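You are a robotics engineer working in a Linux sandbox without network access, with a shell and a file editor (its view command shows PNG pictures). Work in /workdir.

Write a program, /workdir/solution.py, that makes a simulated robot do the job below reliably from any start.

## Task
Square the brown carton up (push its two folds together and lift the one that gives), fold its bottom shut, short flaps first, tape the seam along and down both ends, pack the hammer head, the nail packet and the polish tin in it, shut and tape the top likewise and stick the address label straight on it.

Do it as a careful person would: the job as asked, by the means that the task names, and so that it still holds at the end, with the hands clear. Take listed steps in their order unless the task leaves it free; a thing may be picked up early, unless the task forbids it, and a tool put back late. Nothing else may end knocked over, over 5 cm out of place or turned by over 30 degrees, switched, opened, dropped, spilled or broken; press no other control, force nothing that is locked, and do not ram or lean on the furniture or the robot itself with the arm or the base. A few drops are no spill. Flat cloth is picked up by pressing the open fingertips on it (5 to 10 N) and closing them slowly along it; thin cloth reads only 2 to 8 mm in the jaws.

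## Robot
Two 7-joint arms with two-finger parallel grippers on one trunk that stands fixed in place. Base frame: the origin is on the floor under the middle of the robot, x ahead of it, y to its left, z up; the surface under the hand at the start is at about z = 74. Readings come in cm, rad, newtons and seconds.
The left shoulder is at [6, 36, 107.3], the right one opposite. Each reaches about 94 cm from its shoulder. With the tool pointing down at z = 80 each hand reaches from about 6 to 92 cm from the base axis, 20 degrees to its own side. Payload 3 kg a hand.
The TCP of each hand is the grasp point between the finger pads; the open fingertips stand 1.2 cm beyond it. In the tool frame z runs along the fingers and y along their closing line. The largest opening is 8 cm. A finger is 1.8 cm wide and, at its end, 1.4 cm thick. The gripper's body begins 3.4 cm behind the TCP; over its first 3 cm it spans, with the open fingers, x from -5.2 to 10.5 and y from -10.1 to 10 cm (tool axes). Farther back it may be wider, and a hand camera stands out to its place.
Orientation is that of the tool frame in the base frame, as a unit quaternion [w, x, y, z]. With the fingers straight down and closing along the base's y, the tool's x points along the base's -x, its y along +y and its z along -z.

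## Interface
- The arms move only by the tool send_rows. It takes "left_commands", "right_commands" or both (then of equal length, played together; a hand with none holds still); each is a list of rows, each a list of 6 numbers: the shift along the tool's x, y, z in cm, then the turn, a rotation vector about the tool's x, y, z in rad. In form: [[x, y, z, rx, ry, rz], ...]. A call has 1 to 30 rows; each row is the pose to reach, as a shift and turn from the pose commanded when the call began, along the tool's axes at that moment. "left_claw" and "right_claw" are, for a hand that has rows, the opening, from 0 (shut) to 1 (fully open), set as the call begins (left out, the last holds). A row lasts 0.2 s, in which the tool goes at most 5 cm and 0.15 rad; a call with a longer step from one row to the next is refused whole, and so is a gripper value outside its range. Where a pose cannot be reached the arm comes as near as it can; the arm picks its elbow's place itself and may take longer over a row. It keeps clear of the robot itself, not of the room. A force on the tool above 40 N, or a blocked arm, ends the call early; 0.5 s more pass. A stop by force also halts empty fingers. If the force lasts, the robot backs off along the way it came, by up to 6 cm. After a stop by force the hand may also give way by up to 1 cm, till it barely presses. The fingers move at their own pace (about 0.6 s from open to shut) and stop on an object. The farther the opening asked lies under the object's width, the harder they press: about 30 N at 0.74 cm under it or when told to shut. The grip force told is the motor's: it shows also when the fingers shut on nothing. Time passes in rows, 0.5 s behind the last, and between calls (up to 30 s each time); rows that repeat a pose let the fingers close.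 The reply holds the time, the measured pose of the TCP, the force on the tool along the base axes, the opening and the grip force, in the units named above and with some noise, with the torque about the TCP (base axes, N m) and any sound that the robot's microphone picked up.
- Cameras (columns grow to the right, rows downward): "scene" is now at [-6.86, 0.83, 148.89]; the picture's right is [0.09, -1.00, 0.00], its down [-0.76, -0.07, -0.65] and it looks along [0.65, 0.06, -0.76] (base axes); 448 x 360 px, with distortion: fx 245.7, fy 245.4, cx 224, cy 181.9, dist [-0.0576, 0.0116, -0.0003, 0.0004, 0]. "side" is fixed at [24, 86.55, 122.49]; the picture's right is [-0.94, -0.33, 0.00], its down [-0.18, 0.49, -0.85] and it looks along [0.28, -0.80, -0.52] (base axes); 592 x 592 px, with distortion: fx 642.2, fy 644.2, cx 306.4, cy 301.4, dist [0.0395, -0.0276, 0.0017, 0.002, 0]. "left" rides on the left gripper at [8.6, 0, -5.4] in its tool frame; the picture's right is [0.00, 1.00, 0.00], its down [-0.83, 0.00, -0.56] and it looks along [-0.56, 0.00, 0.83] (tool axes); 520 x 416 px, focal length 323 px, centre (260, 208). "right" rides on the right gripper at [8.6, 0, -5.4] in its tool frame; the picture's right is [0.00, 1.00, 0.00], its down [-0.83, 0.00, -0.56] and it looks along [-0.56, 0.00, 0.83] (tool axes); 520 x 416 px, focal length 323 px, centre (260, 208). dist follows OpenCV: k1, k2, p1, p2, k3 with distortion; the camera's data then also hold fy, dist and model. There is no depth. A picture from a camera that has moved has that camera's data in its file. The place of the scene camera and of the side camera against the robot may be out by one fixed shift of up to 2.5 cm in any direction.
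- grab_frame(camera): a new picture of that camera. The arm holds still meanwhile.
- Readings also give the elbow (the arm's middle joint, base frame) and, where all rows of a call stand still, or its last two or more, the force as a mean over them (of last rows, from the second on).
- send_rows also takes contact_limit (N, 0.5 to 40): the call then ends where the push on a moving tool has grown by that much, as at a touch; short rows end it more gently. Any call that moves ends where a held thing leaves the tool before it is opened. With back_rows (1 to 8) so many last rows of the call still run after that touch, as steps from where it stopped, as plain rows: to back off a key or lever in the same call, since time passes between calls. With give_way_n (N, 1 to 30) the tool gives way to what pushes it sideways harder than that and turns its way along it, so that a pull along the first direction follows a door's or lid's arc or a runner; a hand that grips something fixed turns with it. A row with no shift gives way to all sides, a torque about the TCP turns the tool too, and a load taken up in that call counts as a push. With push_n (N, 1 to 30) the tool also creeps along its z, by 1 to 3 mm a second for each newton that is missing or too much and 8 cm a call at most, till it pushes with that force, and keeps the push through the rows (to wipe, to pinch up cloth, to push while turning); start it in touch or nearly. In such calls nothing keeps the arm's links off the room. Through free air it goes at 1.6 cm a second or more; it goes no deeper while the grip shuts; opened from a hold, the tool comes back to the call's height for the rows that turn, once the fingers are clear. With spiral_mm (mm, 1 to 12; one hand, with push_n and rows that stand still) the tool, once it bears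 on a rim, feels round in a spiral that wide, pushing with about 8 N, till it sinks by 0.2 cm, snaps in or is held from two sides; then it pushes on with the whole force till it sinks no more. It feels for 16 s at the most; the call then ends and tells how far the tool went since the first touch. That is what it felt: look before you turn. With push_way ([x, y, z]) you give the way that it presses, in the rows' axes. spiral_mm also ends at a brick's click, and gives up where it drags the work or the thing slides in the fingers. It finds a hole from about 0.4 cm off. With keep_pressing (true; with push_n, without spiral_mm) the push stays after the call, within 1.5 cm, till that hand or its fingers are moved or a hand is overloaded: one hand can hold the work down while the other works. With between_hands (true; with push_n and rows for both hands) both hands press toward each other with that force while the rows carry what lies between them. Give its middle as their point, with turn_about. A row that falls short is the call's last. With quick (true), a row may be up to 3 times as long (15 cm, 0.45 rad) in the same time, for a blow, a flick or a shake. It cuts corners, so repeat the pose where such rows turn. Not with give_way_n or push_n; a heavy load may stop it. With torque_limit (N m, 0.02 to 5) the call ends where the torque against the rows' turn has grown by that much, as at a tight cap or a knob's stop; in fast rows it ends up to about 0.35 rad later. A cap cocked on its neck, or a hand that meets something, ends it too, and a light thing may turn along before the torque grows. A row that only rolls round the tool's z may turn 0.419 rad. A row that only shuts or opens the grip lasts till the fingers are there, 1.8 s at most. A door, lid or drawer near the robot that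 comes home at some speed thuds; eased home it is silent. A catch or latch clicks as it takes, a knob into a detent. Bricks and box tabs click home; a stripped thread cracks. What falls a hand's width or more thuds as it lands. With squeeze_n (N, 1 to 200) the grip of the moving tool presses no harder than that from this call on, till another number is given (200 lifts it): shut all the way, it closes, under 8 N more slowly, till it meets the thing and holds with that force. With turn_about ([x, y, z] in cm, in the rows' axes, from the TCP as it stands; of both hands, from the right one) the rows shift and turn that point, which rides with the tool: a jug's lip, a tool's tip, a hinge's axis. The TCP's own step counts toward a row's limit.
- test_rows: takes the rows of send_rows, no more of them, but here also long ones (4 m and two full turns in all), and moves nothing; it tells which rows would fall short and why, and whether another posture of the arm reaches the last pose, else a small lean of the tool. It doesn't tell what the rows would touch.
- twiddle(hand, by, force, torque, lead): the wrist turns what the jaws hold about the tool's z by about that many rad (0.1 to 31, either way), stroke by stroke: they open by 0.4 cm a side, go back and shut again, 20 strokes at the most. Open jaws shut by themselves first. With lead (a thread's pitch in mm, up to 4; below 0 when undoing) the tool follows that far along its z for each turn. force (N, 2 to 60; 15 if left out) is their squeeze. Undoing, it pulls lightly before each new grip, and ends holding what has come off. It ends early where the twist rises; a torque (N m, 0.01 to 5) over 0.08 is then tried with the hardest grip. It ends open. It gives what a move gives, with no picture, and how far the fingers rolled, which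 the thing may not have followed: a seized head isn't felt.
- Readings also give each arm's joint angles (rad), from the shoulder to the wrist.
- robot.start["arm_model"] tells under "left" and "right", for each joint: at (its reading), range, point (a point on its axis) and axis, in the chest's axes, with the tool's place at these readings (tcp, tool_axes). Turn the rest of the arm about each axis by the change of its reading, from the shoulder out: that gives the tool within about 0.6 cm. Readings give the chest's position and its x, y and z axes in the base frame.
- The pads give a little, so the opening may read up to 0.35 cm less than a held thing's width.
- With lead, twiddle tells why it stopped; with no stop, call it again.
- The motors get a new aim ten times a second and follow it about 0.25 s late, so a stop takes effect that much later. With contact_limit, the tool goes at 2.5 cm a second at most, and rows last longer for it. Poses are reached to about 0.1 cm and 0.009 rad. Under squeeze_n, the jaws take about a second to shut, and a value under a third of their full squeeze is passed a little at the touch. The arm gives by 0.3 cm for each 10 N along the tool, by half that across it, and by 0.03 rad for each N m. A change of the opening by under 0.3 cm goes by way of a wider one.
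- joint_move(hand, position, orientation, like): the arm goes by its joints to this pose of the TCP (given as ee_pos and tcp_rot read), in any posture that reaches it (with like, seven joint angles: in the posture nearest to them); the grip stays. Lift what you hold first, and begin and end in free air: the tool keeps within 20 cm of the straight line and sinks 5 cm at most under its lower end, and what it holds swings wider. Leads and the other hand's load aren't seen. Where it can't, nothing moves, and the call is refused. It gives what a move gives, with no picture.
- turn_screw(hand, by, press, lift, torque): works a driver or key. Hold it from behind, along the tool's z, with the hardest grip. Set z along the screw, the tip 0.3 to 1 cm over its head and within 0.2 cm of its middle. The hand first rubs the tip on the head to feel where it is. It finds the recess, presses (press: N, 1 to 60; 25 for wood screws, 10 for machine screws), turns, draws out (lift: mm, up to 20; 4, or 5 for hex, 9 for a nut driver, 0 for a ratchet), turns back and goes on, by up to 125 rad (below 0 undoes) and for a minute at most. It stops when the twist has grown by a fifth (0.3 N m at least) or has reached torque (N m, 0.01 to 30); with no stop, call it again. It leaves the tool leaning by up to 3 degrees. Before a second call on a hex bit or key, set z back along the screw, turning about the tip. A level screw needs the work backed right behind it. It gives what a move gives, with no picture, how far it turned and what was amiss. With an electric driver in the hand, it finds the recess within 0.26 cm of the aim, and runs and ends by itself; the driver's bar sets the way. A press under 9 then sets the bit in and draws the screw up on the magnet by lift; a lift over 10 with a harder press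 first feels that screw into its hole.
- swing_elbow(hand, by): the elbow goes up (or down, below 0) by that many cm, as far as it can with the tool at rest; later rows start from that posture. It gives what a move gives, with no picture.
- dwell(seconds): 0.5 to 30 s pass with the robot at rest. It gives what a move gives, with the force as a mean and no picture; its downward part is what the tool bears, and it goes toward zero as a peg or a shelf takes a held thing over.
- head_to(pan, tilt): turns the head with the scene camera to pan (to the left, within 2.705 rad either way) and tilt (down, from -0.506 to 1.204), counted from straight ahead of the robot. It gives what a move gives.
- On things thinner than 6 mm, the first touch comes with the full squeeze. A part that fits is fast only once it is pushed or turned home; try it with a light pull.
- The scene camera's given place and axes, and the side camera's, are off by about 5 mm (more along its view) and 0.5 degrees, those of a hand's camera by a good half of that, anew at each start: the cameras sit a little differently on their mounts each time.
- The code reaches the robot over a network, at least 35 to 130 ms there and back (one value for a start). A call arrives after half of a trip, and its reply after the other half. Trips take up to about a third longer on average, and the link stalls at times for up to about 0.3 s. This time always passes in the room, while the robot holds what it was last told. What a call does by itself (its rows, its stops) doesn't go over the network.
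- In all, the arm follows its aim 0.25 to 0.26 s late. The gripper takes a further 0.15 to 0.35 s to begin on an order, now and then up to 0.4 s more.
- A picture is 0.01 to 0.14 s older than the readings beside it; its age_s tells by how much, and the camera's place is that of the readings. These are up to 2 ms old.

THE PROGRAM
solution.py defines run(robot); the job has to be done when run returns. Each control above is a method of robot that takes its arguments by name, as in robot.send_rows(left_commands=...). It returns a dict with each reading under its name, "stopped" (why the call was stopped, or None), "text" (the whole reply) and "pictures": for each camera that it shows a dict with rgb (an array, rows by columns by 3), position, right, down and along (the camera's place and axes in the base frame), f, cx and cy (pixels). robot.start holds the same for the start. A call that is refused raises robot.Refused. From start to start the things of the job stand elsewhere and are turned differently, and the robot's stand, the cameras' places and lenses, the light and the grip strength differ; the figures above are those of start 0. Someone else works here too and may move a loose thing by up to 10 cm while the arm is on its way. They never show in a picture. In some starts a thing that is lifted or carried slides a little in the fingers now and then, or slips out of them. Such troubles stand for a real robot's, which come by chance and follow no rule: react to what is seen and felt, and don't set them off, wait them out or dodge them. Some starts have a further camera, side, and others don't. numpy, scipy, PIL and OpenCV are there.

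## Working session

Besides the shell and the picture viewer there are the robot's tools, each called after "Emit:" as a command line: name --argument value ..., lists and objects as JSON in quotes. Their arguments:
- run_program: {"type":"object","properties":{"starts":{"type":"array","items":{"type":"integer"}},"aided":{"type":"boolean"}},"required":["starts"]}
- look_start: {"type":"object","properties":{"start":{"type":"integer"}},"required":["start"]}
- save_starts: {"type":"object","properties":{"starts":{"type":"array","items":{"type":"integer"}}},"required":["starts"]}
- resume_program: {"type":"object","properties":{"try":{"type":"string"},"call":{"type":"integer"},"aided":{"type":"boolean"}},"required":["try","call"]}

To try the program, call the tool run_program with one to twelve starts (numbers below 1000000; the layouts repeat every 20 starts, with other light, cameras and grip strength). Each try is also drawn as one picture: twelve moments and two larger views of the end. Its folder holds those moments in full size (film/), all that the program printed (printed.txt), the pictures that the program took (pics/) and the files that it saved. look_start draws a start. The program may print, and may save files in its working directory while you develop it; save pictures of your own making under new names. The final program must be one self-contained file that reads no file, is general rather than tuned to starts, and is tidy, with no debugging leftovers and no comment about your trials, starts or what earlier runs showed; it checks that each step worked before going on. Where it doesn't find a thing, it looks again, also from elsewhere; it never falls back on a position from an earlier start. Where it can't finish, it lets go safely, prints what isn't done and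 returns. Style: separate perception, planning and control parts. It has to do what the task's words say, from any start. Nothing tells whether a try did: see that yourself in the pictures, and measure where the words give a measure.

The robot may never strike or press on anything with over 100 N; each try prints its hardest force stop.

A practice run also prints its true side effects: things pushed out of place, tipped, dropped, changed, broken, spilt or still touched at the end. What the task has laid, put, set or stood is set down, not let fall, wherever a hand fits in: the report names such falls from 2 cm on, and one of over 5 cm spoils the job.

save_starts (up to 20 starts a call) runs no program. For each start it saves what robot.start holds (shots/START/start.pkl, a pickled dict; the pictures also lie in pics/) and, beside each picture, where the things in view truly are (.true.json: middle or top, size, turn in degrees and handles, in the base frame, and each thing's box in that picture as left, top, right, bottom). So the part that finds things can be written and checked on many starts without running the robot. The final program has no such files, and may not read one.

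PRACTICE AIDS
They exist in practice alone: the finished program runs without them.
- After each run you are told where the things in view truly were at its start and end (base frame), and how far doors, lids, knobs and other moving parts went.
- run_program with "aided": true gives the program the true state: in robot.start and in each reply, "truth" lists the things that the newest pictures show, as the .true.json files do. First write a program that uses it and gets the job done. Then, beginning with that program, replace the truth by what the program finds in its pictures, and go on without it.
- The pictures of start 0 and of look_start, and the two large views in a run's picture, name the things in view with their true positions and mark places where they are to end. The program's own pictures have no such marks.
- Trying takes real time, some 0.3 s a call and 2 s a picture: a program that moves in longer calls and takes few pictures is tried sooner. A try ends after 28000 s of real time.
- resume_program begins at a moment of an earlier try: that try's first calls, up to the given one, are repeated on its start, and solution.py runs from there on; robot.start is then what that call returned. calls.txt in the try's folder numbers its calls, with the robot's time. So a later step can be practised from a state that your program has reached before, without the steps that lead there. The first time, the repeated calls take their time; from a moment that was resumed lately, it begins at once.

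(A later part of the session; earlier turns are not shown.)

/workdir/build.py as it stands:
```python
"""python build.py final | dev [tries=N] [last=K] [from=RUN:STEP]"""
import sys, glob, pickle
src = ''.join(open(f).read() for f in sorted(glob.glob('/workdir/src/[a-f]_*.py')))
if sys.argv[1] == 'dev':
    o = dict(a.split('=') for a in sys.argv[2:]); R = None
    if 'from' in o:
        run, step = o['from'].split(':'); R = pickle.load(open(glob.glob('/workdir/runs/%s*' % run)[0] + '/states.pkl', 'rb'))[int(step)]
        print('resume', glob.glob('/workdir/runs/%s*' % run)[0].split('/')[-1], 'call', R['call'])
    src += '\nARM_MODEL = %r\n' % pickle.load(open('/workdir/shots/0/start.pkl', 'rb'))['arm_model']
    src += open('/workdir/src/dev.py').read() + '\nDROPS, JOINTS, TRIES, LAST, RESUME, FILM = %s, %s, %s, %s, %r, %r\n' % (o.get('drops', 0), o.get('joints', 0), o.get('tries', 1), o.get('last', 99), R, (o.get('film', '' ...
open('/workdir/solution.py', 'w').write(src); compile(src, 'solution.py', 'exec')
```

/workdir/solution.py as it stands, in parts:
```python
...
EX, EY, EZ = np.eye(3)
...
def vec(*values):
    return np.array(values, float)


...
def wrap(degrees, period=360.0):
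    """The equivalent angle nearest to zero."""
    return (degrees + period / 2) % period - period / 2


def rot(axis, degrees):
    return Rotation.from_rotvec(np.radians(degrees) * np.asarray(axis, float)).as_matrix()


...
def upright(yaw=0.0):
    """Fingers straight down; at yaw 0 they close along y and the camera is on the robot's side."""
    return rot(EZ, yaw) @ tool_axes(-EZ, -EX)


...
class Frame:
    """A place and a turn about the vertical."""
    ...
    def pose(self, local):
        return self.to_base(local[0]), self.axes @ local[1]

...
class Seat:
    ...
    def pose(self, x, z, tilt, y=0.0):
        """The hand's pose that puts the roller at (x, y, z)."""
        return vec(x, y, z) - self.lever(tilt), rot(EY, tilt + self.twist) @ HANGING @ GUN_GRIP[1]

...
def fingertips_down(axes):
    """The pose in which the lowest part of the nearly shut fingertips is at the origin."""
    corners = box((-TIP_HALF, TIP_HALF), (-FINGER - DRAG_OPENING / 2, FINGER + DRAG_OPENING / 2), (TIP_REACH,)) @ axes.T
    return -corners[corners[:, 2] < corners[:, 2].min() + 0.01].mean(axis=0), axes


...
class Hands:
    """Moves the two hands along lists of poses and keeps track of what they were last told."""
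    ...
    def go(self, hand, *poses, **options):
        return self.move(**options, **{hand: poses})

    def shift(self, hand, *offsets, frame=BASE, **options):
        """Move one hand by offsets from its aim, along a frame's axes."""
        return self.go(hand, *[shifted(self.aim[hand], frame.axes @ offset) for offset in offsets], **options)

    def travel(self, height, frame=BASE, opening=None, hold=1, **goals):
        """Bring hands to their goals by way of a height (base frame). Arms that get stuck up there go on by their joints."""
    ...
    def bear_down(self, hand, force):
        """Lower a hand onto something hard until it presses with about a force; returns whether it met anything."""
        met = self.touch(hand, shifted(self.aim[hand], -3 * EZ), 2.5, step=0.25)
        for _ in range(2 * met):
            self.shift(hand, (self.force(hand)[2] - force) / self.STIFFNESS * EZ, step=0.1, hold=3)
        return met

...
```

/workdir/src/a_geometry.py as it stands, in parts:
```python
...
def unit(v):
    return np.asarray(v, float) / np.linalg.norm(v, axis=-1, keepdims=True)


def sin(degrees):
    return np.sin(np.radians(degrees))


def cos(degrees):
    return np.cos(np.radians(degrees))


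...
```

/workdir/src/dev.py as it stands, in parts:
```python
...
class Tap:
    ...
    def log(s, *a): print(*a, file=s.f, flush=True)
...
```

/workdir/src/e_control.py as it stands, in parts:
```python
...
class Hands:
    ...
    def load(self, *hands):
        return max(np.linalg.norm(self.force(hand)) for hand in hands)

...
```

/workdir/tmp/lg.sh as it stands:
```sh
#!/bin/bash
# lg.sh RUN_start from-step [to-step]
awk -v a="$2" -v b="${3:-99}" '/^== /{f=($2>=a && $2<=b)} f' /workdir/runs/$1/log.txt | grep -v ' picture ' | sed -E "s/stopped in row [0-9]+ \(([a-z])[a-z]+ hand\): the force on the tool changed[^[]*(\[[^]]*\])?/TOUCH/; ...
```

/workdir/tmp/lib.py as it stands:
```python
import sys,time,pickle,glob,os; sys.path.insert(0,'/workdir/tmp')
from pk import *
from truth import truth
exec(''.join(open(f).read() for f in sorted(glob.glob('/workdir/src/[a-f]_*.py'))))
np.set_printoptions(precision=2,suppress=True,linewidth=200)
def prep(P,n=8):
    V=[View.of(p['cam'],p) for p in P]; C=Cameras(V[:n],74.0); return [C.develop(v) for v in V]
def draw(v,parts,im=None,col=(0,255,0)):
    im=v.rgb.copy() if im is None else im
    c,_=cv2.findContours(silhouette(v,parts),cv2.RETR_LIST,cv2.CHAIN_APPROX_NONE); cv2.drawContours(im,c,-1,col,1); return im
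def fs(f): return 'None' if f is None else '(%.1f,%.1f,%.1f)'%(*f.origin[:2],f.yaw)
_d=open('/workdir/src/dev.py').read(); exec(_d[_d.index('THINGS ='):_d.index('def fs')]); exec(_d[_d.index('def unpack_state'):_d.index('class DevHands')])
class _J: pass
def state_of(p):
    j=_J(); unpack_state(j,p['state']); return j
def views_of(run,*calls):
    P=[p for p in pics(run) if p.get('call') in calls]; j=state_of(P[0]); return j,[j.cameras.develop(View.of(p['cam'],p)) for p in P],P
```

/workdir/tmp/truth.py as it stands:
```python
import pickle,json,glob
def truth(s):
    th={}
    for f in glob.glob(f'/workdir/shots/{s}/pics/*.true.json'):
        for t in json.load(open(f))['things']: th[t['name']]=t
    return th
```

View /workdir/tmp/m.png

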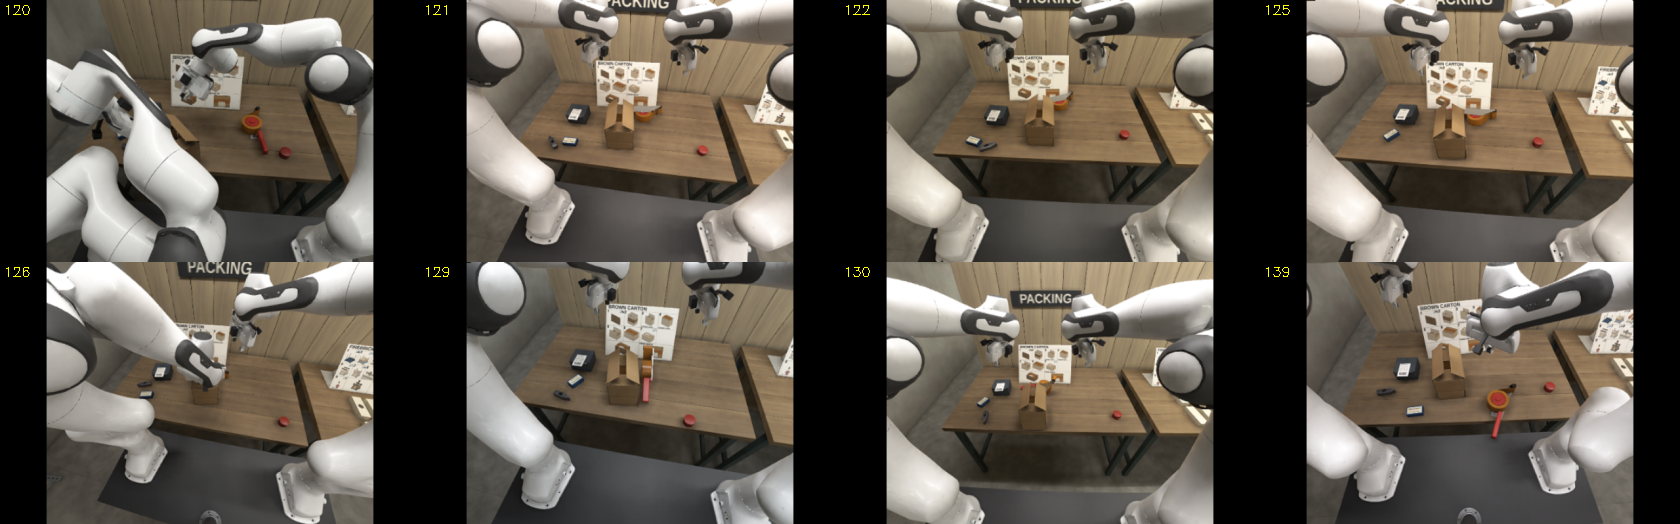

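```bash
cd /workdir; W=200 tmp/lg.sh 070_start126 2 2 | head -48 | cut -c1-150; W=150 tmp/lg.sh 070_start130 2 2 | sed -n 1,26p
```

```text
== 2 square the carton up site None
13 s2 L[42.7 55.3 17.3] F[0.4 -0.3 -0.3] T0.02 w7.99 
14 s2 L[42.7 55.2 17.2] F[-0.4 -0.3 -0.8] T0.05 w7.99 
 found hammer head (42.7,55.3,115.3) [([42.8, 55.1], 115.0, 0)]
16 s2 L[42.8 55.3 5.7] F[0.5 -0.3 -0.1] T0.01 w0.65 
 near: hands 99.0 fixed 0.1
17 s2 c L[42.8 55.3 4.2] F[0.2 -0.1 0.3] T0.04 w0.65 TOUCH
 near: hands 99.0 fixed 1.1
18 s2 L[42.8 55.3 4.2] F[-0.9 -0.2 5. ] T0.04 w0.65 
 near: hands 99.0 fixed 1.0
19 s2 L[42.8 55.3 4.2] F[-0.7 -0.8 9.7] T0.08 w0.65 
 near: hands 99.0 fixed 1.0
20 s2 L[42.9 55.3 4.2] F[0.5 -0.7 0.1] T0.02 w0.65 stopped in row 2 (left hand): FORCE at 40 N
21 s2 L[42.9 55.4 17.1] F[-0.1 0.4 0.2] T0.04 w0.65 
22 s2 L[42.9 55.4 17.1] F[-0.1 0.3 0.1] T0.04 w7.98 
 found hammer head (42.8,55.3,115.2) [([42.8, 55.2], 115.0, 0)]
24 s2 L[42.8 55.3 17.2] F[-0.3 0.7 -0.5] T0.02 w7.98 
 found hammer head (42.8,55.3,115.6) [([42.8, 55.2], 115.0, 0)]
26 s2 L[42.9 55.2 5.8] F[-0.6 0.3 -0.2] T0.03 w0.62 
 near: hands 99.0 fixed 0.0
27 s2 c L[42.8 55.4 4.2] F[-0.2 -0.5 -0.3] T0.07 w0.62 TOUCH
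 near: hands 99.0 fixed 1.2
28 s2 L[42.8 55.4 4.2] F[-2.1 -0.9 9.1] T0.11 w0.63 
 near: hands 99.0 fixed 1.1
29 s2 L[42.8 55.4 4.2] F[-2.7 -0.9 8.4] T0.07 w0.63 
 near: hands 99.0 fixed 1.1
30 s2 L[42.9 55.5 4.2] F[-1. 0.1 -0.5] T0.02 w0.62 stopped in row 2 (left hand): FORCE at 40 N
31 s2 L[42.9 55.4 17.1] F[-0.3 -0.1 0. ] T0.06 w0.62 
32 s2 L[42.9 55.4 17.1] F[0.8 -0.7 0. ] T0.03 w8.00 
 found hammer head (42.8,55.3,115.4) [([42.9, 55.2], 115.0, 0)]
34 s2 L[42.9 55.4 17.2] F[0. 0.1 -0.1] T0.05 w8.00 
 found hammer head (42.8,55.4,114.9) [([42.9, 55.2], 115.0, 0)]
36 s2 L[42.7 55.5 5.5] F[-0.2 1. 0.3] T0.02 w0.51 
 near: hands 99.0 fixed 0.1
37 s2 c L[42.7 55.4 4.2] F[0.4 -0.3 0.2] T0.01 w0.51 TOUCH
 near: hands 99.0 fixed 1.1
38 s2 L[42.8 55.4 4.2] F[-2.8 -1.4 8.6] T0.08 w0.50 
 near: hands 99.0 fixed 1.0
39 s2 L[42.8 55.4 4.2] F[-2.9 -1.4 8.3] T0.09 w0.50 
 near: hands 99.0 fixed 1.0
40 s2 L[42.9 55.6 4.2] F[0. 0. 0.5] T0.06 w0.51 stopped in row 2 (left hand): FORCE at 40 N
41 s2 L[42.8 55.5 17. ] F[-0.3 -0.2 -0.3] T0.02 w0.51 
42 s2 L[42.8 55.5 17.1] F[0.3 1. 0.2] T0.04 w7.99 
 found hammer head (42.9,55.4,114.7) [([43.0, 55.3], 115.0, 0)]
44 s2 L[42.9 55.4 17.2] F[0. 0.3 0.5] T0.04 w7.99 
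 found hammer head (42.9,55.4,114.7) [([43.0, 55.3], 115.0, 0)]
46 s2 L[42.9 55.4 5.8] F[0. 0.9 -0.3] T0.03 w0.59 
 near: hands 99.0 fixed 0.1
== 2 square the carton up site None
13 s2 L[64.5 39.9 17. ] F[0. -1. 0.4] T0.05 w8.00 
 found nail packet (64.5,40.0,153.8) [([64.5, 40.1], 154.0, 0)]
15 s2 L[64.5 40.2 5.5] F[0.6 0.1 0. ] T0.03 w0.54 
 near: hands 99.0 fixed -0.3
16 s2 c L[64.5 40.1 4. ] F[-1.2 0.2 0.8] T0.02 w0.54 TOUCH
 near: hands 99.0 fixed 1.0
17 s2 L[64.5 40.1 4. ] F[-3.3 -0.1 7. ] T0.11 w0.54 
 near: hands 99.0 fixed 0.9
18 s2 L[64.5 40.1 4. ] F[-2.5 -0.3 8.6] T0.14 w0.54 
 near: hands 99.0 fixed 0.9
19 s2 L[70.1 49.6 4. ] F[0.2 -0.3 5. ] T0.02 w0.53 
20 s2 L[69.9 49.5 16.7] F[-0.1 0.5 -0.3] T0.03 w0.54 
21 s2 L[70. 49.5 16.7] F[-0.9 -0.5 0.2] T0.01 w8.01 
 found nail packet (70.0,49.5,153.7) [([70.0, 49.6], 154.0, 0)]
23 s2 L[56.1 28.3 17.3] F[0. 0.2 -0.1] T0.04 w8.01 
 found hammer head (55.5,28.1,-169.2) [([55.9, 28.3], -169.0, 0)]
25 s2 L[55.4 28.4 5.7] F[0.2 0.2 -0.9] T0.01 w0.54 
26 s2 c L[55.5 28.3 4.2] F[0. -0.1 0.8] T0.06 w0.54 TOUCH
27 s2 L[55.5 28.3 4.2] F[-1.6 -0.2 4.5] T0.03 w0.53 
28 s2 L[55.5 28.3 4.2] F[-2.8 0.2 7.3] T0.07 w0.53 
29 s2 L[55.6 29. 4.2] F[-0.7 -0.8 1.8] T0.05 w0.57 stopped in row 3 (left hand): FORCE at 40 N
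30 s2 L[55.4 29. 17.3] F[-0.6 -0.6 -0.2] T0.02 w0.56 
31 s2 L[55.4 29. 17.4] F[0.4 0.1 0.4] T0.05 w8.02 
 found hammer head (55.6,28.3,-168.8) [([56.0, 28.4], -169.0, 0)]
33 s2 L[55.7 28.3 17.1] F[-0.7 1.2 0.7] T0.01 w8.02 
```

```bash
cd /workdir; head -c 600 runs/070_start126/calls.txt; sed -n 17,21p runs/070_start126/calls.txt | cut -c1-300; cat > tmp/o1.py <<'E'
import sys,re; sys.path.insert(0,'/workdir/tmp')
from lib import *
for r in sorted(glob.glob('/workdir/runs/070*')):
    L=[l for l in open(r+'/log.txt') if 'near:' not in l]; M={m['call']:k for k,m in enumerate(pickle.load(open(r+'/shots.pkl','rb')))}
    J=[f for f in sorted(glob.glob(r+'/pics/*.json'),key=lambda f:(int(f.split('/')[-1].split('_')[0]),f)) if 'left' in f or 'right' in f][-len(M):]
    for i,l in enumerate(L):
        if 'found' in l and i+5<len(L) and re.search(r'w0\.[4-7]',L[i+1]) and ' c ' in L[i+2]:
            call=int(L[i-1].split()[0]); d=json.load(open(J[M[call]])); along,down,right=(np.array(d[k]) for k in ('along','down','right'))
            z=along*cos(34.2)-down*sin(34.2); P=[np.array(re.search(r'[LR]\[([^]]*)\]',x).group(1).split(),float) for x in L[i+4:i+6]]; F=[re.search(r'F\[([^]]*)\]',x).group(1) for x in L[i+4:i+6]]
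            s=unit((P[1]-P[0])*(1,1,0)); print(r[-3:],call,l.split()[1],'z',z,'shift',(P[1]-P[0]),'s.z %.2f s.y %.2f'%(s@z,s@right),F,'STOP' if 'passed its' in L[i+5] else '')
E
python tmp/o1.py
```

```text
1 3.0 s send_rows
2 3.0 s grab_frame
3 3.1 s grab_frame
4 4.8 s send_rows
5 4.9 s grab_frame
6 4.9 s grab_frame
7 7.9 s send_rows
8 8.0 s grab_frame
9 8.0 s grab_frame
10 11.0 s send_rows
11 11.0 s grab_frame
12 11.1 s grab_frame
13 47.6 s send_rows
14 48.9 s send_rows
15 49.0 s grab_frame
16 51.6 s send_rows
17 53.7 s send_rows
18 55.5 s send_rows
19 57.0 s send_rows
20 57.9 s send_rows
21 59.4 s send_rows
22 62.0 s send_rows
23 62.0 s grab_frame
24 68.4 s send_rows
25 68.5 s grab_frame
26 71.0 s send_rows
27 73.2 s send_rows
28 75.1 s send_rows
29 76.5 s send_rows
30 77.3 s send_rows
31 78.917 53.7 s send_rows
18 55.5 s send_rows
19 57.0 s send_rows
20 57.9 s send_rows
21 59.4 s send_rows
120 14 nail z [ 0. -0. -1.] shift [ 0.1 17.   0. ] s.z -0.00 s.y -0.98 ['-2.7 -2.  8. ', '-1.5 -2.8 9.6'] 
122 14 nail z [ 0.    0.01 -1.  ] shift [-6.1  6.3  0. ] s.z 0.00 s.y 0.50 ['-2.2 -0.3 8.3', '3.3 -1.  9.8'] 
125 14 nail z [-0.  0. -1.] shift [-1.5  2.4  0. ] s.z 0.00 s.y 0.78 ['-2.1 1.6 7.4', '0.3 -1.  5.1'] 
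125 24 hammer z [-0.21  0.17 -0.96] shift [ 1.4 -4.6  0. ] s.z -0.23 s.y -0.54 ['-4.7 0.3 8.1', '-2.4 3.5 10.6'] 
125 34 hammer z [-0. -0. -1.] shift [-0.7 -2.8  0. ] s.z 0.00 s.y 0.42 ['-3.4 0.8 8.5', '0.8 2.2 6.4'] 
126 15 hammer z [-0.  0. -1.] shift [0.1 0.  0. ] s.z -0.00 s.y -0.90 ['-0.7 -0.8 9.7', '0.5 -0.7 0.1'] STOP
126 25 hammer z [-0. -0. -1.] shift [0.1 0.1 0. ] s.z -0.00 s.y -0.94 ['-2.7 -0.9 8.4', '-1.  0.1 -0.5'] STOP
126 35 hammer z [ 0. -0. -1.] shift [0.1 0.2 0. ] s.z -0.00 s.y -0.79 ['-2.9 -1.4 8.3', '0. 0. 0.5'] STOP
126 45 hammer z [ 0. -0. -1.] shift [2.5 4.3 0. ] s.z -0.00 s.y -0.82 ['-0.5 -1.  9.6', '-0.9 -4.2 9.9'] 
126 55 nail z [ 0. -0. -1.] shift [-7.4 12.8  0. ] s.z -0.00 s.y 0.96 ['-2.1 0.5 9. ', '2.7 -2.9 10.8'] 
126 66 tape z [-0.01 -0.   -1.  ] shift [ 0.  -8.9  0. ] s.z 0.00 s.y 0.98 ['-1.  1.4 10. ', '-0.4 3.3 9.1'] 
129 14 hammer z [-0.48 -0.14 -0.87] shift [2.5 4.3 0. ] s.z -0.36 s.y 0.69 ['-2.7 -0.6 9.6', '-2.2 -3.8 11.9'] 
130 14 nail z [-0. -0. -1.] shift [5.6 9.5 0. ] s.z -0.00 s.y -0.83 ['-2.5 -0.3 8.6', '0.2 -0.3 5. '] 
130 24 hammer z [-0.  0. -1.] shift [0.1 0.7 0. ] s.z -0.00 s.y -0.95 ['-2.8 0.2 7.3', '-0.7 -0.8 1.8'] STOP
130 34 hammer z [ 0.  0. -1.] shift [ 0.2 14.9  0. ] s.z 0.00 s.y -0.98 ['-3.8 0.3 10.7', '2.1 -3.9 8.2'] 
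139 14 polish z [-0.46  0.19 -0.87] shift [6.8 0.  0. ] s.z -0.46 s.y 0.38 ['-1.8 4.1 11.7', '-3.2 0.5 9.6'] 
139 24 hammer z [-0.34 -0.26 -0.91] shift [3.5 3.5 0. ] s.z -0.42 s.y 0.90 ['2.6 -2.4 8.7', '-2.1 -2.9 9.2'] 
139 34 tape z [-0.  0. -1.] shift [ 1.7 -6.6  0. ] s.z -0.00 s.y 1.00 ['-3.6 -3.5 12.1', '-0.7 3.4 9.7'] 
139 159 tape z [ 0.  0. -1.] shift [0. 0. 0.] s.z nan s.y nan ['-1.3 0.1 16.6', '-1.8 -1.4 16.5'] <string>:34: RuntimeWarning: invalid value encountered in divide
```

```bash
cd /workdir; cat > tmp/x1.py <<'E'

def run(robot):
    H = Hands(robot); h = 'left'; p0, ax = H.aim[h]
    for force, step, d in ((10, 1.0, 1), (10, 0.4, 1), (10, 0.15, 1), (5, 1.0, 1), (5, 0.4, 1), (10, 1.0, 0), (5, 1.0, 0)):
        out = []
        for rep in range(6):
            H.shift(h, 0.6 * EZ, hold=2); H.bear_down(h, force); a = H.pose(h)[0]
            sign = -np.sign((a - p0) @ ax[:, d] - (-1.0))
            try: H.shift(h, sign * 2.5 * ax[:, d], step=step, hold=2); out.append('%.0f' % H.force(h)[2])
            except Trouble: out.append('STOP')
        print(force, step, 'xy'[d], out)
E
python build.py final; cat tmp/x1.py >> solution.py
```

```text
(no output)
```

Emit:
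resume_program --try "070_start126" --call 19

```text
start 126: the program crashed; ended at 150 s after 62 calls; force stops 3, the hardest at 40 N; side effects: none; picture: runs/071_start126/film.png
truly, at the start (base frame, cm): brown carton middle [36.9, 21.8, 74.2], turned -63.0 degrees; hammer head middle [42.8, 55.1, 75.5], turned 115.0 degrees; brown carton inside top [33.4, 20.0, 81.3], turned -63.0 degrees; nail packet middle [44.6, 40.7, 75.4], turned -75.0 degrees; polish tin middle [34.3, -32.4, 75.6], turned 46.0 degrees; address label middle [53.7, 49.3, 81.5], turned -79.0 degrees; brown carton back wall middle [43.3, 9.3, 75.1], turned to 178.0 degrees (shut 90.0, open 0.0); brown carton back top flap middle [50.5, 13.1, 75.1], turned to 0.0 degrees (shut 90.0, open 0.0); brown carton back bottom flap middle [36.1, 5.6, 75.1], turned to 0.0 degrees (shut 90.0, open 0.0); red tape gun middle [47.4, -11.6, 76.9], turned 10.0 degrees; brown carton front top flap middle [44.1, 25.5, 74.2], turned to 0.0 degrees (shut 90.0, open 0.0); brown carton left wall middle [35.5, 24.5, 74.8], turned to 2.0 degrees (shut 90.0, open 0.0); brown carton front bottom flap middle [29.7, 18.1, 74.2], turned to 0.0 degrees (shut 90.0, open 0.0); brown carton left top flap middle [42.4, 28.0, 74.8], turned to 0.0 degrees (shut 90.0, open 0.0); brown carton left bottom flap middle [28.6, 20.9, 74.8], turned to 0.0 degrees (shut 90.0, open 0.0); label feeder middle [57.4, 50.0, 77.7], turned -79.0 degrees
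truly, at the end (base frame, cm): brown carton middle [36.9, 21.8, 74.2], turned -63.0 degrees; hammer head middle [47.6, 57.7, 75.5], turned 115.0 degrees; brown carton inside top [33.4, 20.0, 81.3], turned -63.0 degrees; nail packet middle [44.6, 40.7, 75.4], turned -75.0 degrees; polish tin middle [34.3, -32.4, 75.6], turned 46.0 degrees; address label middle [53.7, 49.3, 81.5], turned -79.0 degrees; label feeder middle [57.4, 50.0, 77.7], turned -79.0 degrees; brown carton left top flap middle [42.4, 28.0, 74.8], turned to 0.0 degrees (shut 90.0, open 0.0); brown carton front top flap middle [44.1, 25.5, 74.2], turned to 0.0 degrees (shut 90.0, open 0.0); brown carton left wall middle [35.5, 24.5, 74.8], turned to 2.0 degrees (shut 90.0, open 0.0); brown carton left bottom flap middle [28.6, 20.9, 74.8], turned to 0.0 degrees (shut 90.0, open 0.0); red tape gun middle [47.4, -11.6, 76.9], turned 10.0 degrees; brown carton front bottom flap middle [29.7, 18.1, 74.2], turned to 0.0 degrees (shut 90.0, open 0.0); brown carton back top flap middle [50.5, 13.1, 75.1], turned to 0.0 degrees (shut 90.0, open 0.0)
truly, parts that move: brown carton back wall turns from 90 (shut) to 0 (open) degrees: 178 at the start, 178 to 178 on the way, 178 at the end; brown carton back top flap turns from 90 (shut) to 0 (open) degrees: 0 at the start, 0 to 0 on the way, 0 at the end; brown carton back bottom flap turns from 90 (shut) to 0 (open) degrees: 0 at the start, 0 to 0 on the way, 0 at the end; brown carton front top flap turns from 90 (shut) to 0 (open) degrees: 0 at the start, 0 to 0 on the way, 0 at the end; brown carton left wall turns from 90 (shut) to 0 (open) degrees: 2 at the start, 2 to 2 on the way, 2 at the end; brown carton front bottom flap turns from 90 (shut) to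 0 (open) degrees: 0 at the start, 0 to 0 on the way, 0 at the end; brown carton left top flap turns from 90 (shut) to 0 (open) degrees: 0 at the start, 0 to 0 on the way, 0 at the end; brown carton left bottom flap turns from 90 (shut) to 0 (open) degrees: 0 at the start, 0 to 0 on the way, 0 at the end
10 1.0 y ['8', 'STOP', '6', '10', '8', '7']
10 0.4 y ['8', '10', '-0', '2', '0', 'STOP']
Traceback (most recent call last):
  File "solution.py", line 2174, in run
    H.shift(h, 0.6 * EZ, hold=2); H.bear_down(h, force); a = H.pose(h)[0]
                                  ~~~~~~~~~~~^^^^^^^^^^
  File "solution.py", line 1358, in bear_down
    met = self.touch(hand, shifted(self.aim[hand], -3 * EZ), 2.5, step=0.25)
  File "solution.py", line 1354, in touch
    return self.go(hand, pose, frame=frame, step=step, limits={'contact_limit': force})
           ~~~~~~~^^^^^^^^^^^^^^^^^^^^^^^^^^^^^^^^^^^^^^^^^^^^^^^^^^^^^^^^^^^^^^^^^^^^^
  File "solution.py", line 1331, in go
    return self.move(**options, **{hand: poses})
           ~~~~~~~~~^^^^^^^^^^^^^^^^^^^^^^^^^^^^
  File "solution.py", line 1323, in move
    raise Trouble(f'a move was stopped ({stopped})')
<run_path>.Trouble: a move was stopped (stopped in row 5 (left hand): the force on the tool passed its limit at 40 N (the readings are from after the stop); the commanded pose is now the measured one)
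```

```bash
cd /workdir; cat > tmp/x1.py <<'E'

def run(robot):
    H = Hands(robot); h = 'left'; p0, ax0 = H.aim[h]; tip = p0 + ax0[:, 2] * 1.2
    for tilt in ((0, 12, 0), (0, 0, 0), (8, 8, 0), (0, 12, 0), (0, 0, 0), (12, 0, 0)):
        out = []; off, ax = fingertips_down(ax0 @ rot(tilt, 1.0))
        for rep in range(8):
            try:
                H.shift(h, 1.0 * EZ, hold=0); H.go(h, (tip + off + 0.6 * EZ, ax), hold=2); H.bear_down(h, 10); a = H.pose(h)[0]
                H.shift(h, (-1) ** rep * 3 * EY, step=1.0, hold=2); out.append('%.0f' % H.force(h)[2]); tip = tip + (-1) ** rep * 3 * EY
            except Trouble:
                out.append('STOP'); tip = (H.pose(h)[0] - off) * (1, 1, 0) + tip * EZ
        print(tilt, out)
E
python build.py final; cat tmp/x1.py >> solution.py
```

```text
(no output)
```

Emit:
resume_program --try "070_start130" --call 28

```text
start 130: the program ran to its end; ended at 518 s after 285 calls; force stops 26, the hardest at 40 N; side effects: none; picture: runs/072_start130/film.png
truly, at the start (base frame, cm): brown carton middle [61.7, 11.2, 74.2], turned -67.0 degrees; hammer head middle [55.9, 28.3, 75.5], turned -169.0 degrees; brown carton inside top [58.0, 9.7, 81.3], turned -67.0 degrees; nail packet middle [64.5, 40.1, 75.4], turned 154.0 degrees; polish tin middle [60.2, -40.2, 75.6], turned -24.0 degrees; address label middle [80.0, 39.1, 81.5], turned -85.0 degrees; brown carton back bottom flap middle [59.6, -4.8, 75.1], turned to 0.0 degrees (shut 90.0, open 0.0); brown carton right bottom flap middle [61.1, -7.5, 74.4], turned to -0.0 degrees (shut 90.0, open 0.0); brown carton front bottom flap middle [54.2, 8.1, 74.2], turned to 0.0 degrees (shut 90.0, open 0.0); brown carton left bottom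 flap middle [53.4, 11.0, 74.8], turned to 0.0 degrees (shut 90.0, open 0.0); brown carton back wall middle [67.1, -1.7, 75.1], turned to 178.0 degrees (shut 90.0, open 0.0); brown carton right wall middle [68.3, -4.5, 74.4], turned to 2.0 degrees (shut 90.0, open 0.0); brown carton left wall middle [60.5, 14.0, 74.8], turned to 2.0 degrees (shut 90.0, open 0.0); brown carton left top flap middle [67.7, 17.0, 74.8], turned to 0.0 degrees (shut 90.0, open 0.0); brown carton back top flap middle [74.6, 1.4, 75.1], turned to 0.0 degrees (shut 90.0, open 0.0); brown carton right top flap middle [75.4, -1.5, 74.4], turned to -0.0 degrees (shut 90.0, open 0.0)
truly, at the end (base frame, cm): brown carton middle [62.3, 7.3, 74.2], turned -53.0 degrees; hammer head middle [55.9, 28.3, 75.5], turned -169.0 degrees; brown carton inside top [59.2, 4.9, 81.3], turned -53.0 degrees; nail packet middle [64.6, 40.2, 75.4], turned 153.0 degrees; polish tin middle [60.2, -40.2, 75.6], turned -24.0 degrees; address label middle [80.0, 39.1, 81.5], turned -85.0 degrees; brown carton left bottom flap middle [54.3, 5.1, 74.8], turned to 0.4 degrees (shut 90.0, open 0.0); brown carton left wall middle [60.5, 9.7, 74.8], turned to 2.0 degrees (shut 90.0, open 0.0); brown carton front bottom flap middle [55.8, 2.4, 74.2], turned to 0.0 degrees (shut 90.0, open 0.0); brown carton left top flap middle [66.7, 14.4, 74.8], turned to 0.0 degrees (shut 90.0, open 0.0); brown carton front top flap middle [68.8, 12.2, 74.2], turned to 0.0 degrees (shut 90.0, open 0.0); brown carton back bottom flap middle [64.2, -8.8, 75.1], turned to 0.0 degrees (shut 90.0, open 0.0); brown carton back wall middle [70.7, -3.9, 75.1], turned to 178.0 degrees (shut 90.0, open 0.0); brown carton right bottom flap middle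 [66.3, -10.9, 74.4], turned to -0.0 degrees (shut 90.0, open 0.0); brown carton right wall middle [72.5, -6.3, 74.4], turned to 2.0 degrees (shut 90.0, open 0.0); brown carton back top flap middle [77.2, 1.0, 75.1], turned to 0.0 degrees (shut 90.0, open 0.0)
truly, parts that move: brown carton back bottom flap turns from 90 (shut) to 0 (open) degrees: 0 at the start, 0 to 0 on the way, 0 at the end; brown carton right bottom flap turns from 90 (shut) to 0 (open) degrees: -0 at the start, -0 to -0 on the way, -0 at the end; brown carton front bottom flap turns from 90 (shut) to 0 (open) degrees: 0 at the start, 0 to 0.1 on the way, 0 at the end; brown carton left bottom flap turns from 90 (shut) to 0 (open) degrees: 0 at the start, 0 to 0.4 on the way, 0.4 at the end; brown carton back wall turns from 90 (shut) to 0 (open) degrees: 178 at the start, 178 to 178 on the way, 178 at the end; brown carton right wall turns from 90 (shut) to 0 (open) degrees: 2 at the start, 2 to 2 on the way, 2 at the end; brown carton left wall turns from 90 (shut) to 0 (open) degrees: 2 at the start, 2 to 2 on the way, 2 at the end; brown carton left top flap turns from 90 (shut) to 0 (open) degrees: 0 at the start, 0 to 0 on the way, 0 at the end
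(0, 12, 0) ['STOP', 'STOP', 'STOP', 'STOP', 'STOP', 'STOP', 'STOP', 'STOP']
(0, 0, 0) ['STOP', '10', '-0', 'STOP', 'STOP', 'STOP', 'STOP', '14']
(8, 8, 0) ['1', '13', '8', '10', '8', '13', '9', '13']
(0, 12, 0) ['STOP', '11', 'STOP', 'STOP', 'STOP', 'STOP', 'STOP', 'STOP']
(0, 0, 0) ['STOP', '11', 'STOP', '12', 'STOP', '11', 'STOP', 'STOP']
(12, 0, 0) ['10', '9', '9', '9', '10', '12', '9', '8']
```

```bash
cd /workdir; cat > tmp/x1.py <<'E'

def run(robot):
    H = Hands(robot); h = 'left'
    def hammer():
        T = robot.grab_frame(camera='scene')['truth']; T = T['things'] if isinstance(T, dict) else T
        T = [t for t in T if 'hammer' in t['name']]
        return T and Frame(vec(*T[0]['centre'][:2], 77), T[0]['yaw'])
    f = hammer(); ax0 = upright(wrap(f.yaw + 90, 180)); H.travel(95, **{h: (f.origin + 6 * EZ, ax0)})
    for tilt, opening in (((0, 0, 0), 0.6), ((0, 0, 0), 0), ((0, 0, 0), 2.0), ((5, 0, 0), 0.6), ((10, 0, 0), 0), ((0, 0, 0), 0.6)):
        out = []; off, ax = fingertips_down(ax0 @ rot(tilt, 1.0)); tip = f.origin
        for rep in range(6):
            try:
                stage = 'a'; H.shift(h, 1.0 * EZ, hold=0); H.go(h, (tip + off + 1.0 * EZ, ax), hold=3, opening=opening); stage = 'b'; H.bear_down(h, 10); stage = 'c'
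                H.shift(h, (-1) ** rep * 3 * EY, step=1.0, hold=2); out.append('%.0f' % H.force(h)[2]); tip = tip + (-1) ** rep * 3 * EY
            except Trouble:
                out.append('STOP' + stage); tip = (H.pose(h)[0] - off) * (1, 1, 0) + tip * EZ
        H.shift(h, 12 * EZ); f = hammer() or Frame(tip); print(tilt, opening, out, np.round(f.origin - tip, 1))
E
python build.py final; cat tmp/x1.py >> solution.py
```

```text
(no output)
```

Emit:
run_program --starts '[120]' --aided true

```text
start 120: the program ran to its end; ended at 337 s after 230 calls; force stops 4, the hardest at 40 N; side effects: none; picture: runs/073_start120/film.png
truly, at the start (base frame, cm): brown carton middle [51.0, 19.0, 74.2], turned -90.0 degrees; hammer head middle [41.1, 45.2, 75.5], turned -103.0 degrees; brown carton inside top [47.0, 19.0, 81.3], turned -90.0 degrees; nail packet middle [50.7, 35.5, 75.4], turned -49.0 degrees; polish tin middle [45.3, -30.5, 75.6], turned -61.0 degrees; address label middle [61.3, 43.0, 81.5], turned -90.0 degrees; brown carton back top flap middle [59.1, 5.0, 75.1], turned to 0.0 degrees (shut 90.0, open 0.0); brown carton back wall middle [51.0, 5.0, 75.1], turned to 178.0 degrees (shut 90.0, open 0.0); red tape gun middle [57.4, -16.6, 76.9], turned 10.0 degrees; brown carton back bottom flap middle [42.9, 5.0, 75.1], turned to 0.0 degrees (shut 90.0, open 0.0); brown carton front top flap middle [59.1, 19.0, 74.2], turned to 0.0 degrees (shut 90.0, open 0.0); brown carton left top flap middle [58.7, 22.0, 74.8], turned to 0.0 degrees (shut 90.0, open 0.0); brown carton left wall middle [51.0, 22.0, 74.8], turned to 2.0 degrees (shut 90.0, open 0.0); leaflet middle [85.9, 12.0, 87.3], turned -90.0 degrees; brown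 carton front bottom flap middle [42.9, 19.0, 74.2], turned to 0.0 degrees (shut 90.0, open 0.0); label feeder middle [65.1, 43.0, 77.7], turned -90.0 degrees
truly, at the end (base frame, cm): brown carton middle [51.0, 19.0, 74.2], turned -90.0 degrees; hammer head middle [43.6, 39.9, 75.5], turned -101.0 degrees; brown carton inside top [47.0, 19.0, 81.3], turned -90.0 degrees; nail packet middle [50.7, 35.5, 75.4], turned -49.0 degrees; polish tin middle [45.3, -30.5, 75.6], turned -61.0 degrees; address label middle [61.3, 43.0, 81.5], turned -90.0 degrees; brown carton left bottom flap middle [43.3, 22.0, 74.8], turned to 0.0 degrees (shut 90.0, open 0.0); brown carton left wall middle [51.0, 22.0, 74.8], turned to 2.0 degrees (shut 90.0, open 0.0); label feeder middle [65.1, 43.0, 77.7], turned -90.0 degrees; brown carton front bottom flap middle [42.9, 19.0, 74.2], turned to 0.0 degrees (shut 90.0, open 0.0); brown carton back top flap middle [59.1, 5.0, 75.1], turned to 0.0 degrees (shut 90.0, open 0.0); brown carton back wall middle [51.0, 5.0, 75.1], turned to 178.0 degrees (shut 90.0, open 0.0); brown carton left top flap middle [58.7, 22.0, 74.8], turned to 0.0 degrees (shut 90.0, open 0.0); red tape gun middle [57.4, -16.6, 76.9], turned 10.0 degrees; brown carton back bottom flap middle [42.9, 5.0, 75.1], turned to 0.0 degrees (shut 90.0, open 0.0); brown carton front top flap middle [59.1, 19.0, 74.2], turned to 0.0 degrees (shut 90.0, open 0.0)
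truly, parts that move: brown carton back top flap turns from 90 (shut) to 0 (open) degrees: 0 at the start, 0 to 0 on the way, 0 at the end; brown carton back wall turns from 90 (shut) to 0 (open) degrees: 178 at the start, 178 to 178 on the way, 178 at the end; brown carton back bottom flap turns from 90 (shut) to 0 (open) degrees: 0 at the start, 0 to 0 on the way, 0 at the end; brown carton front top flap turns from 90 (shut) to 0 (open) degrees: 0 at the start, 0 to 0 on the way, 0 at the end; brown carton left top flap turns from 90 (shut) to 0 (open) degrees: 0 at the start, 0 to 0 on the way, 0 at the end; brown carton left wall turns from 90 (shut) to 0 (open) degrees: 2 at the start, 2 to 2 on the way, 2 at the end; brown carton front bottom flap turns from 90 (shut) to 0 (open) degrees: 0 at the start, 0 to 0 on the way, 0 at the end; brown carton left bottom flap turns from 90 (shut) to 0 (open) degrees: 0 at the start, 0 to 0 on the way, 0 at the end
(0, 0, 0) 0.6 ['10', '10', '10', '10', '10', '7'] [ 0.6 -0.2  0. ]
(0, 0, 0) 0 ['8', '7', '5', '11', '10', '8'] [0.2 0.  0. ]
(0, 0, 0) 2.0 ['STOPc', '6', 'STOPc', '11', 'STOPc', 'STOPc'] [ 0.  -0.8  0. ]
(5, 0, 0) 0.6 ['8', '9', '11', '9', '9', '11'] [0.3 0.1 0. ]
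(10, 0, 0) 0 ['9', '6', '11', '6', '6', '8'] [0.5 0.2 0. ]
(0, 0, 0) 0.6 ['11', '8', '8', '10', '12', '8'] [0.5 0.3 0. ]
```

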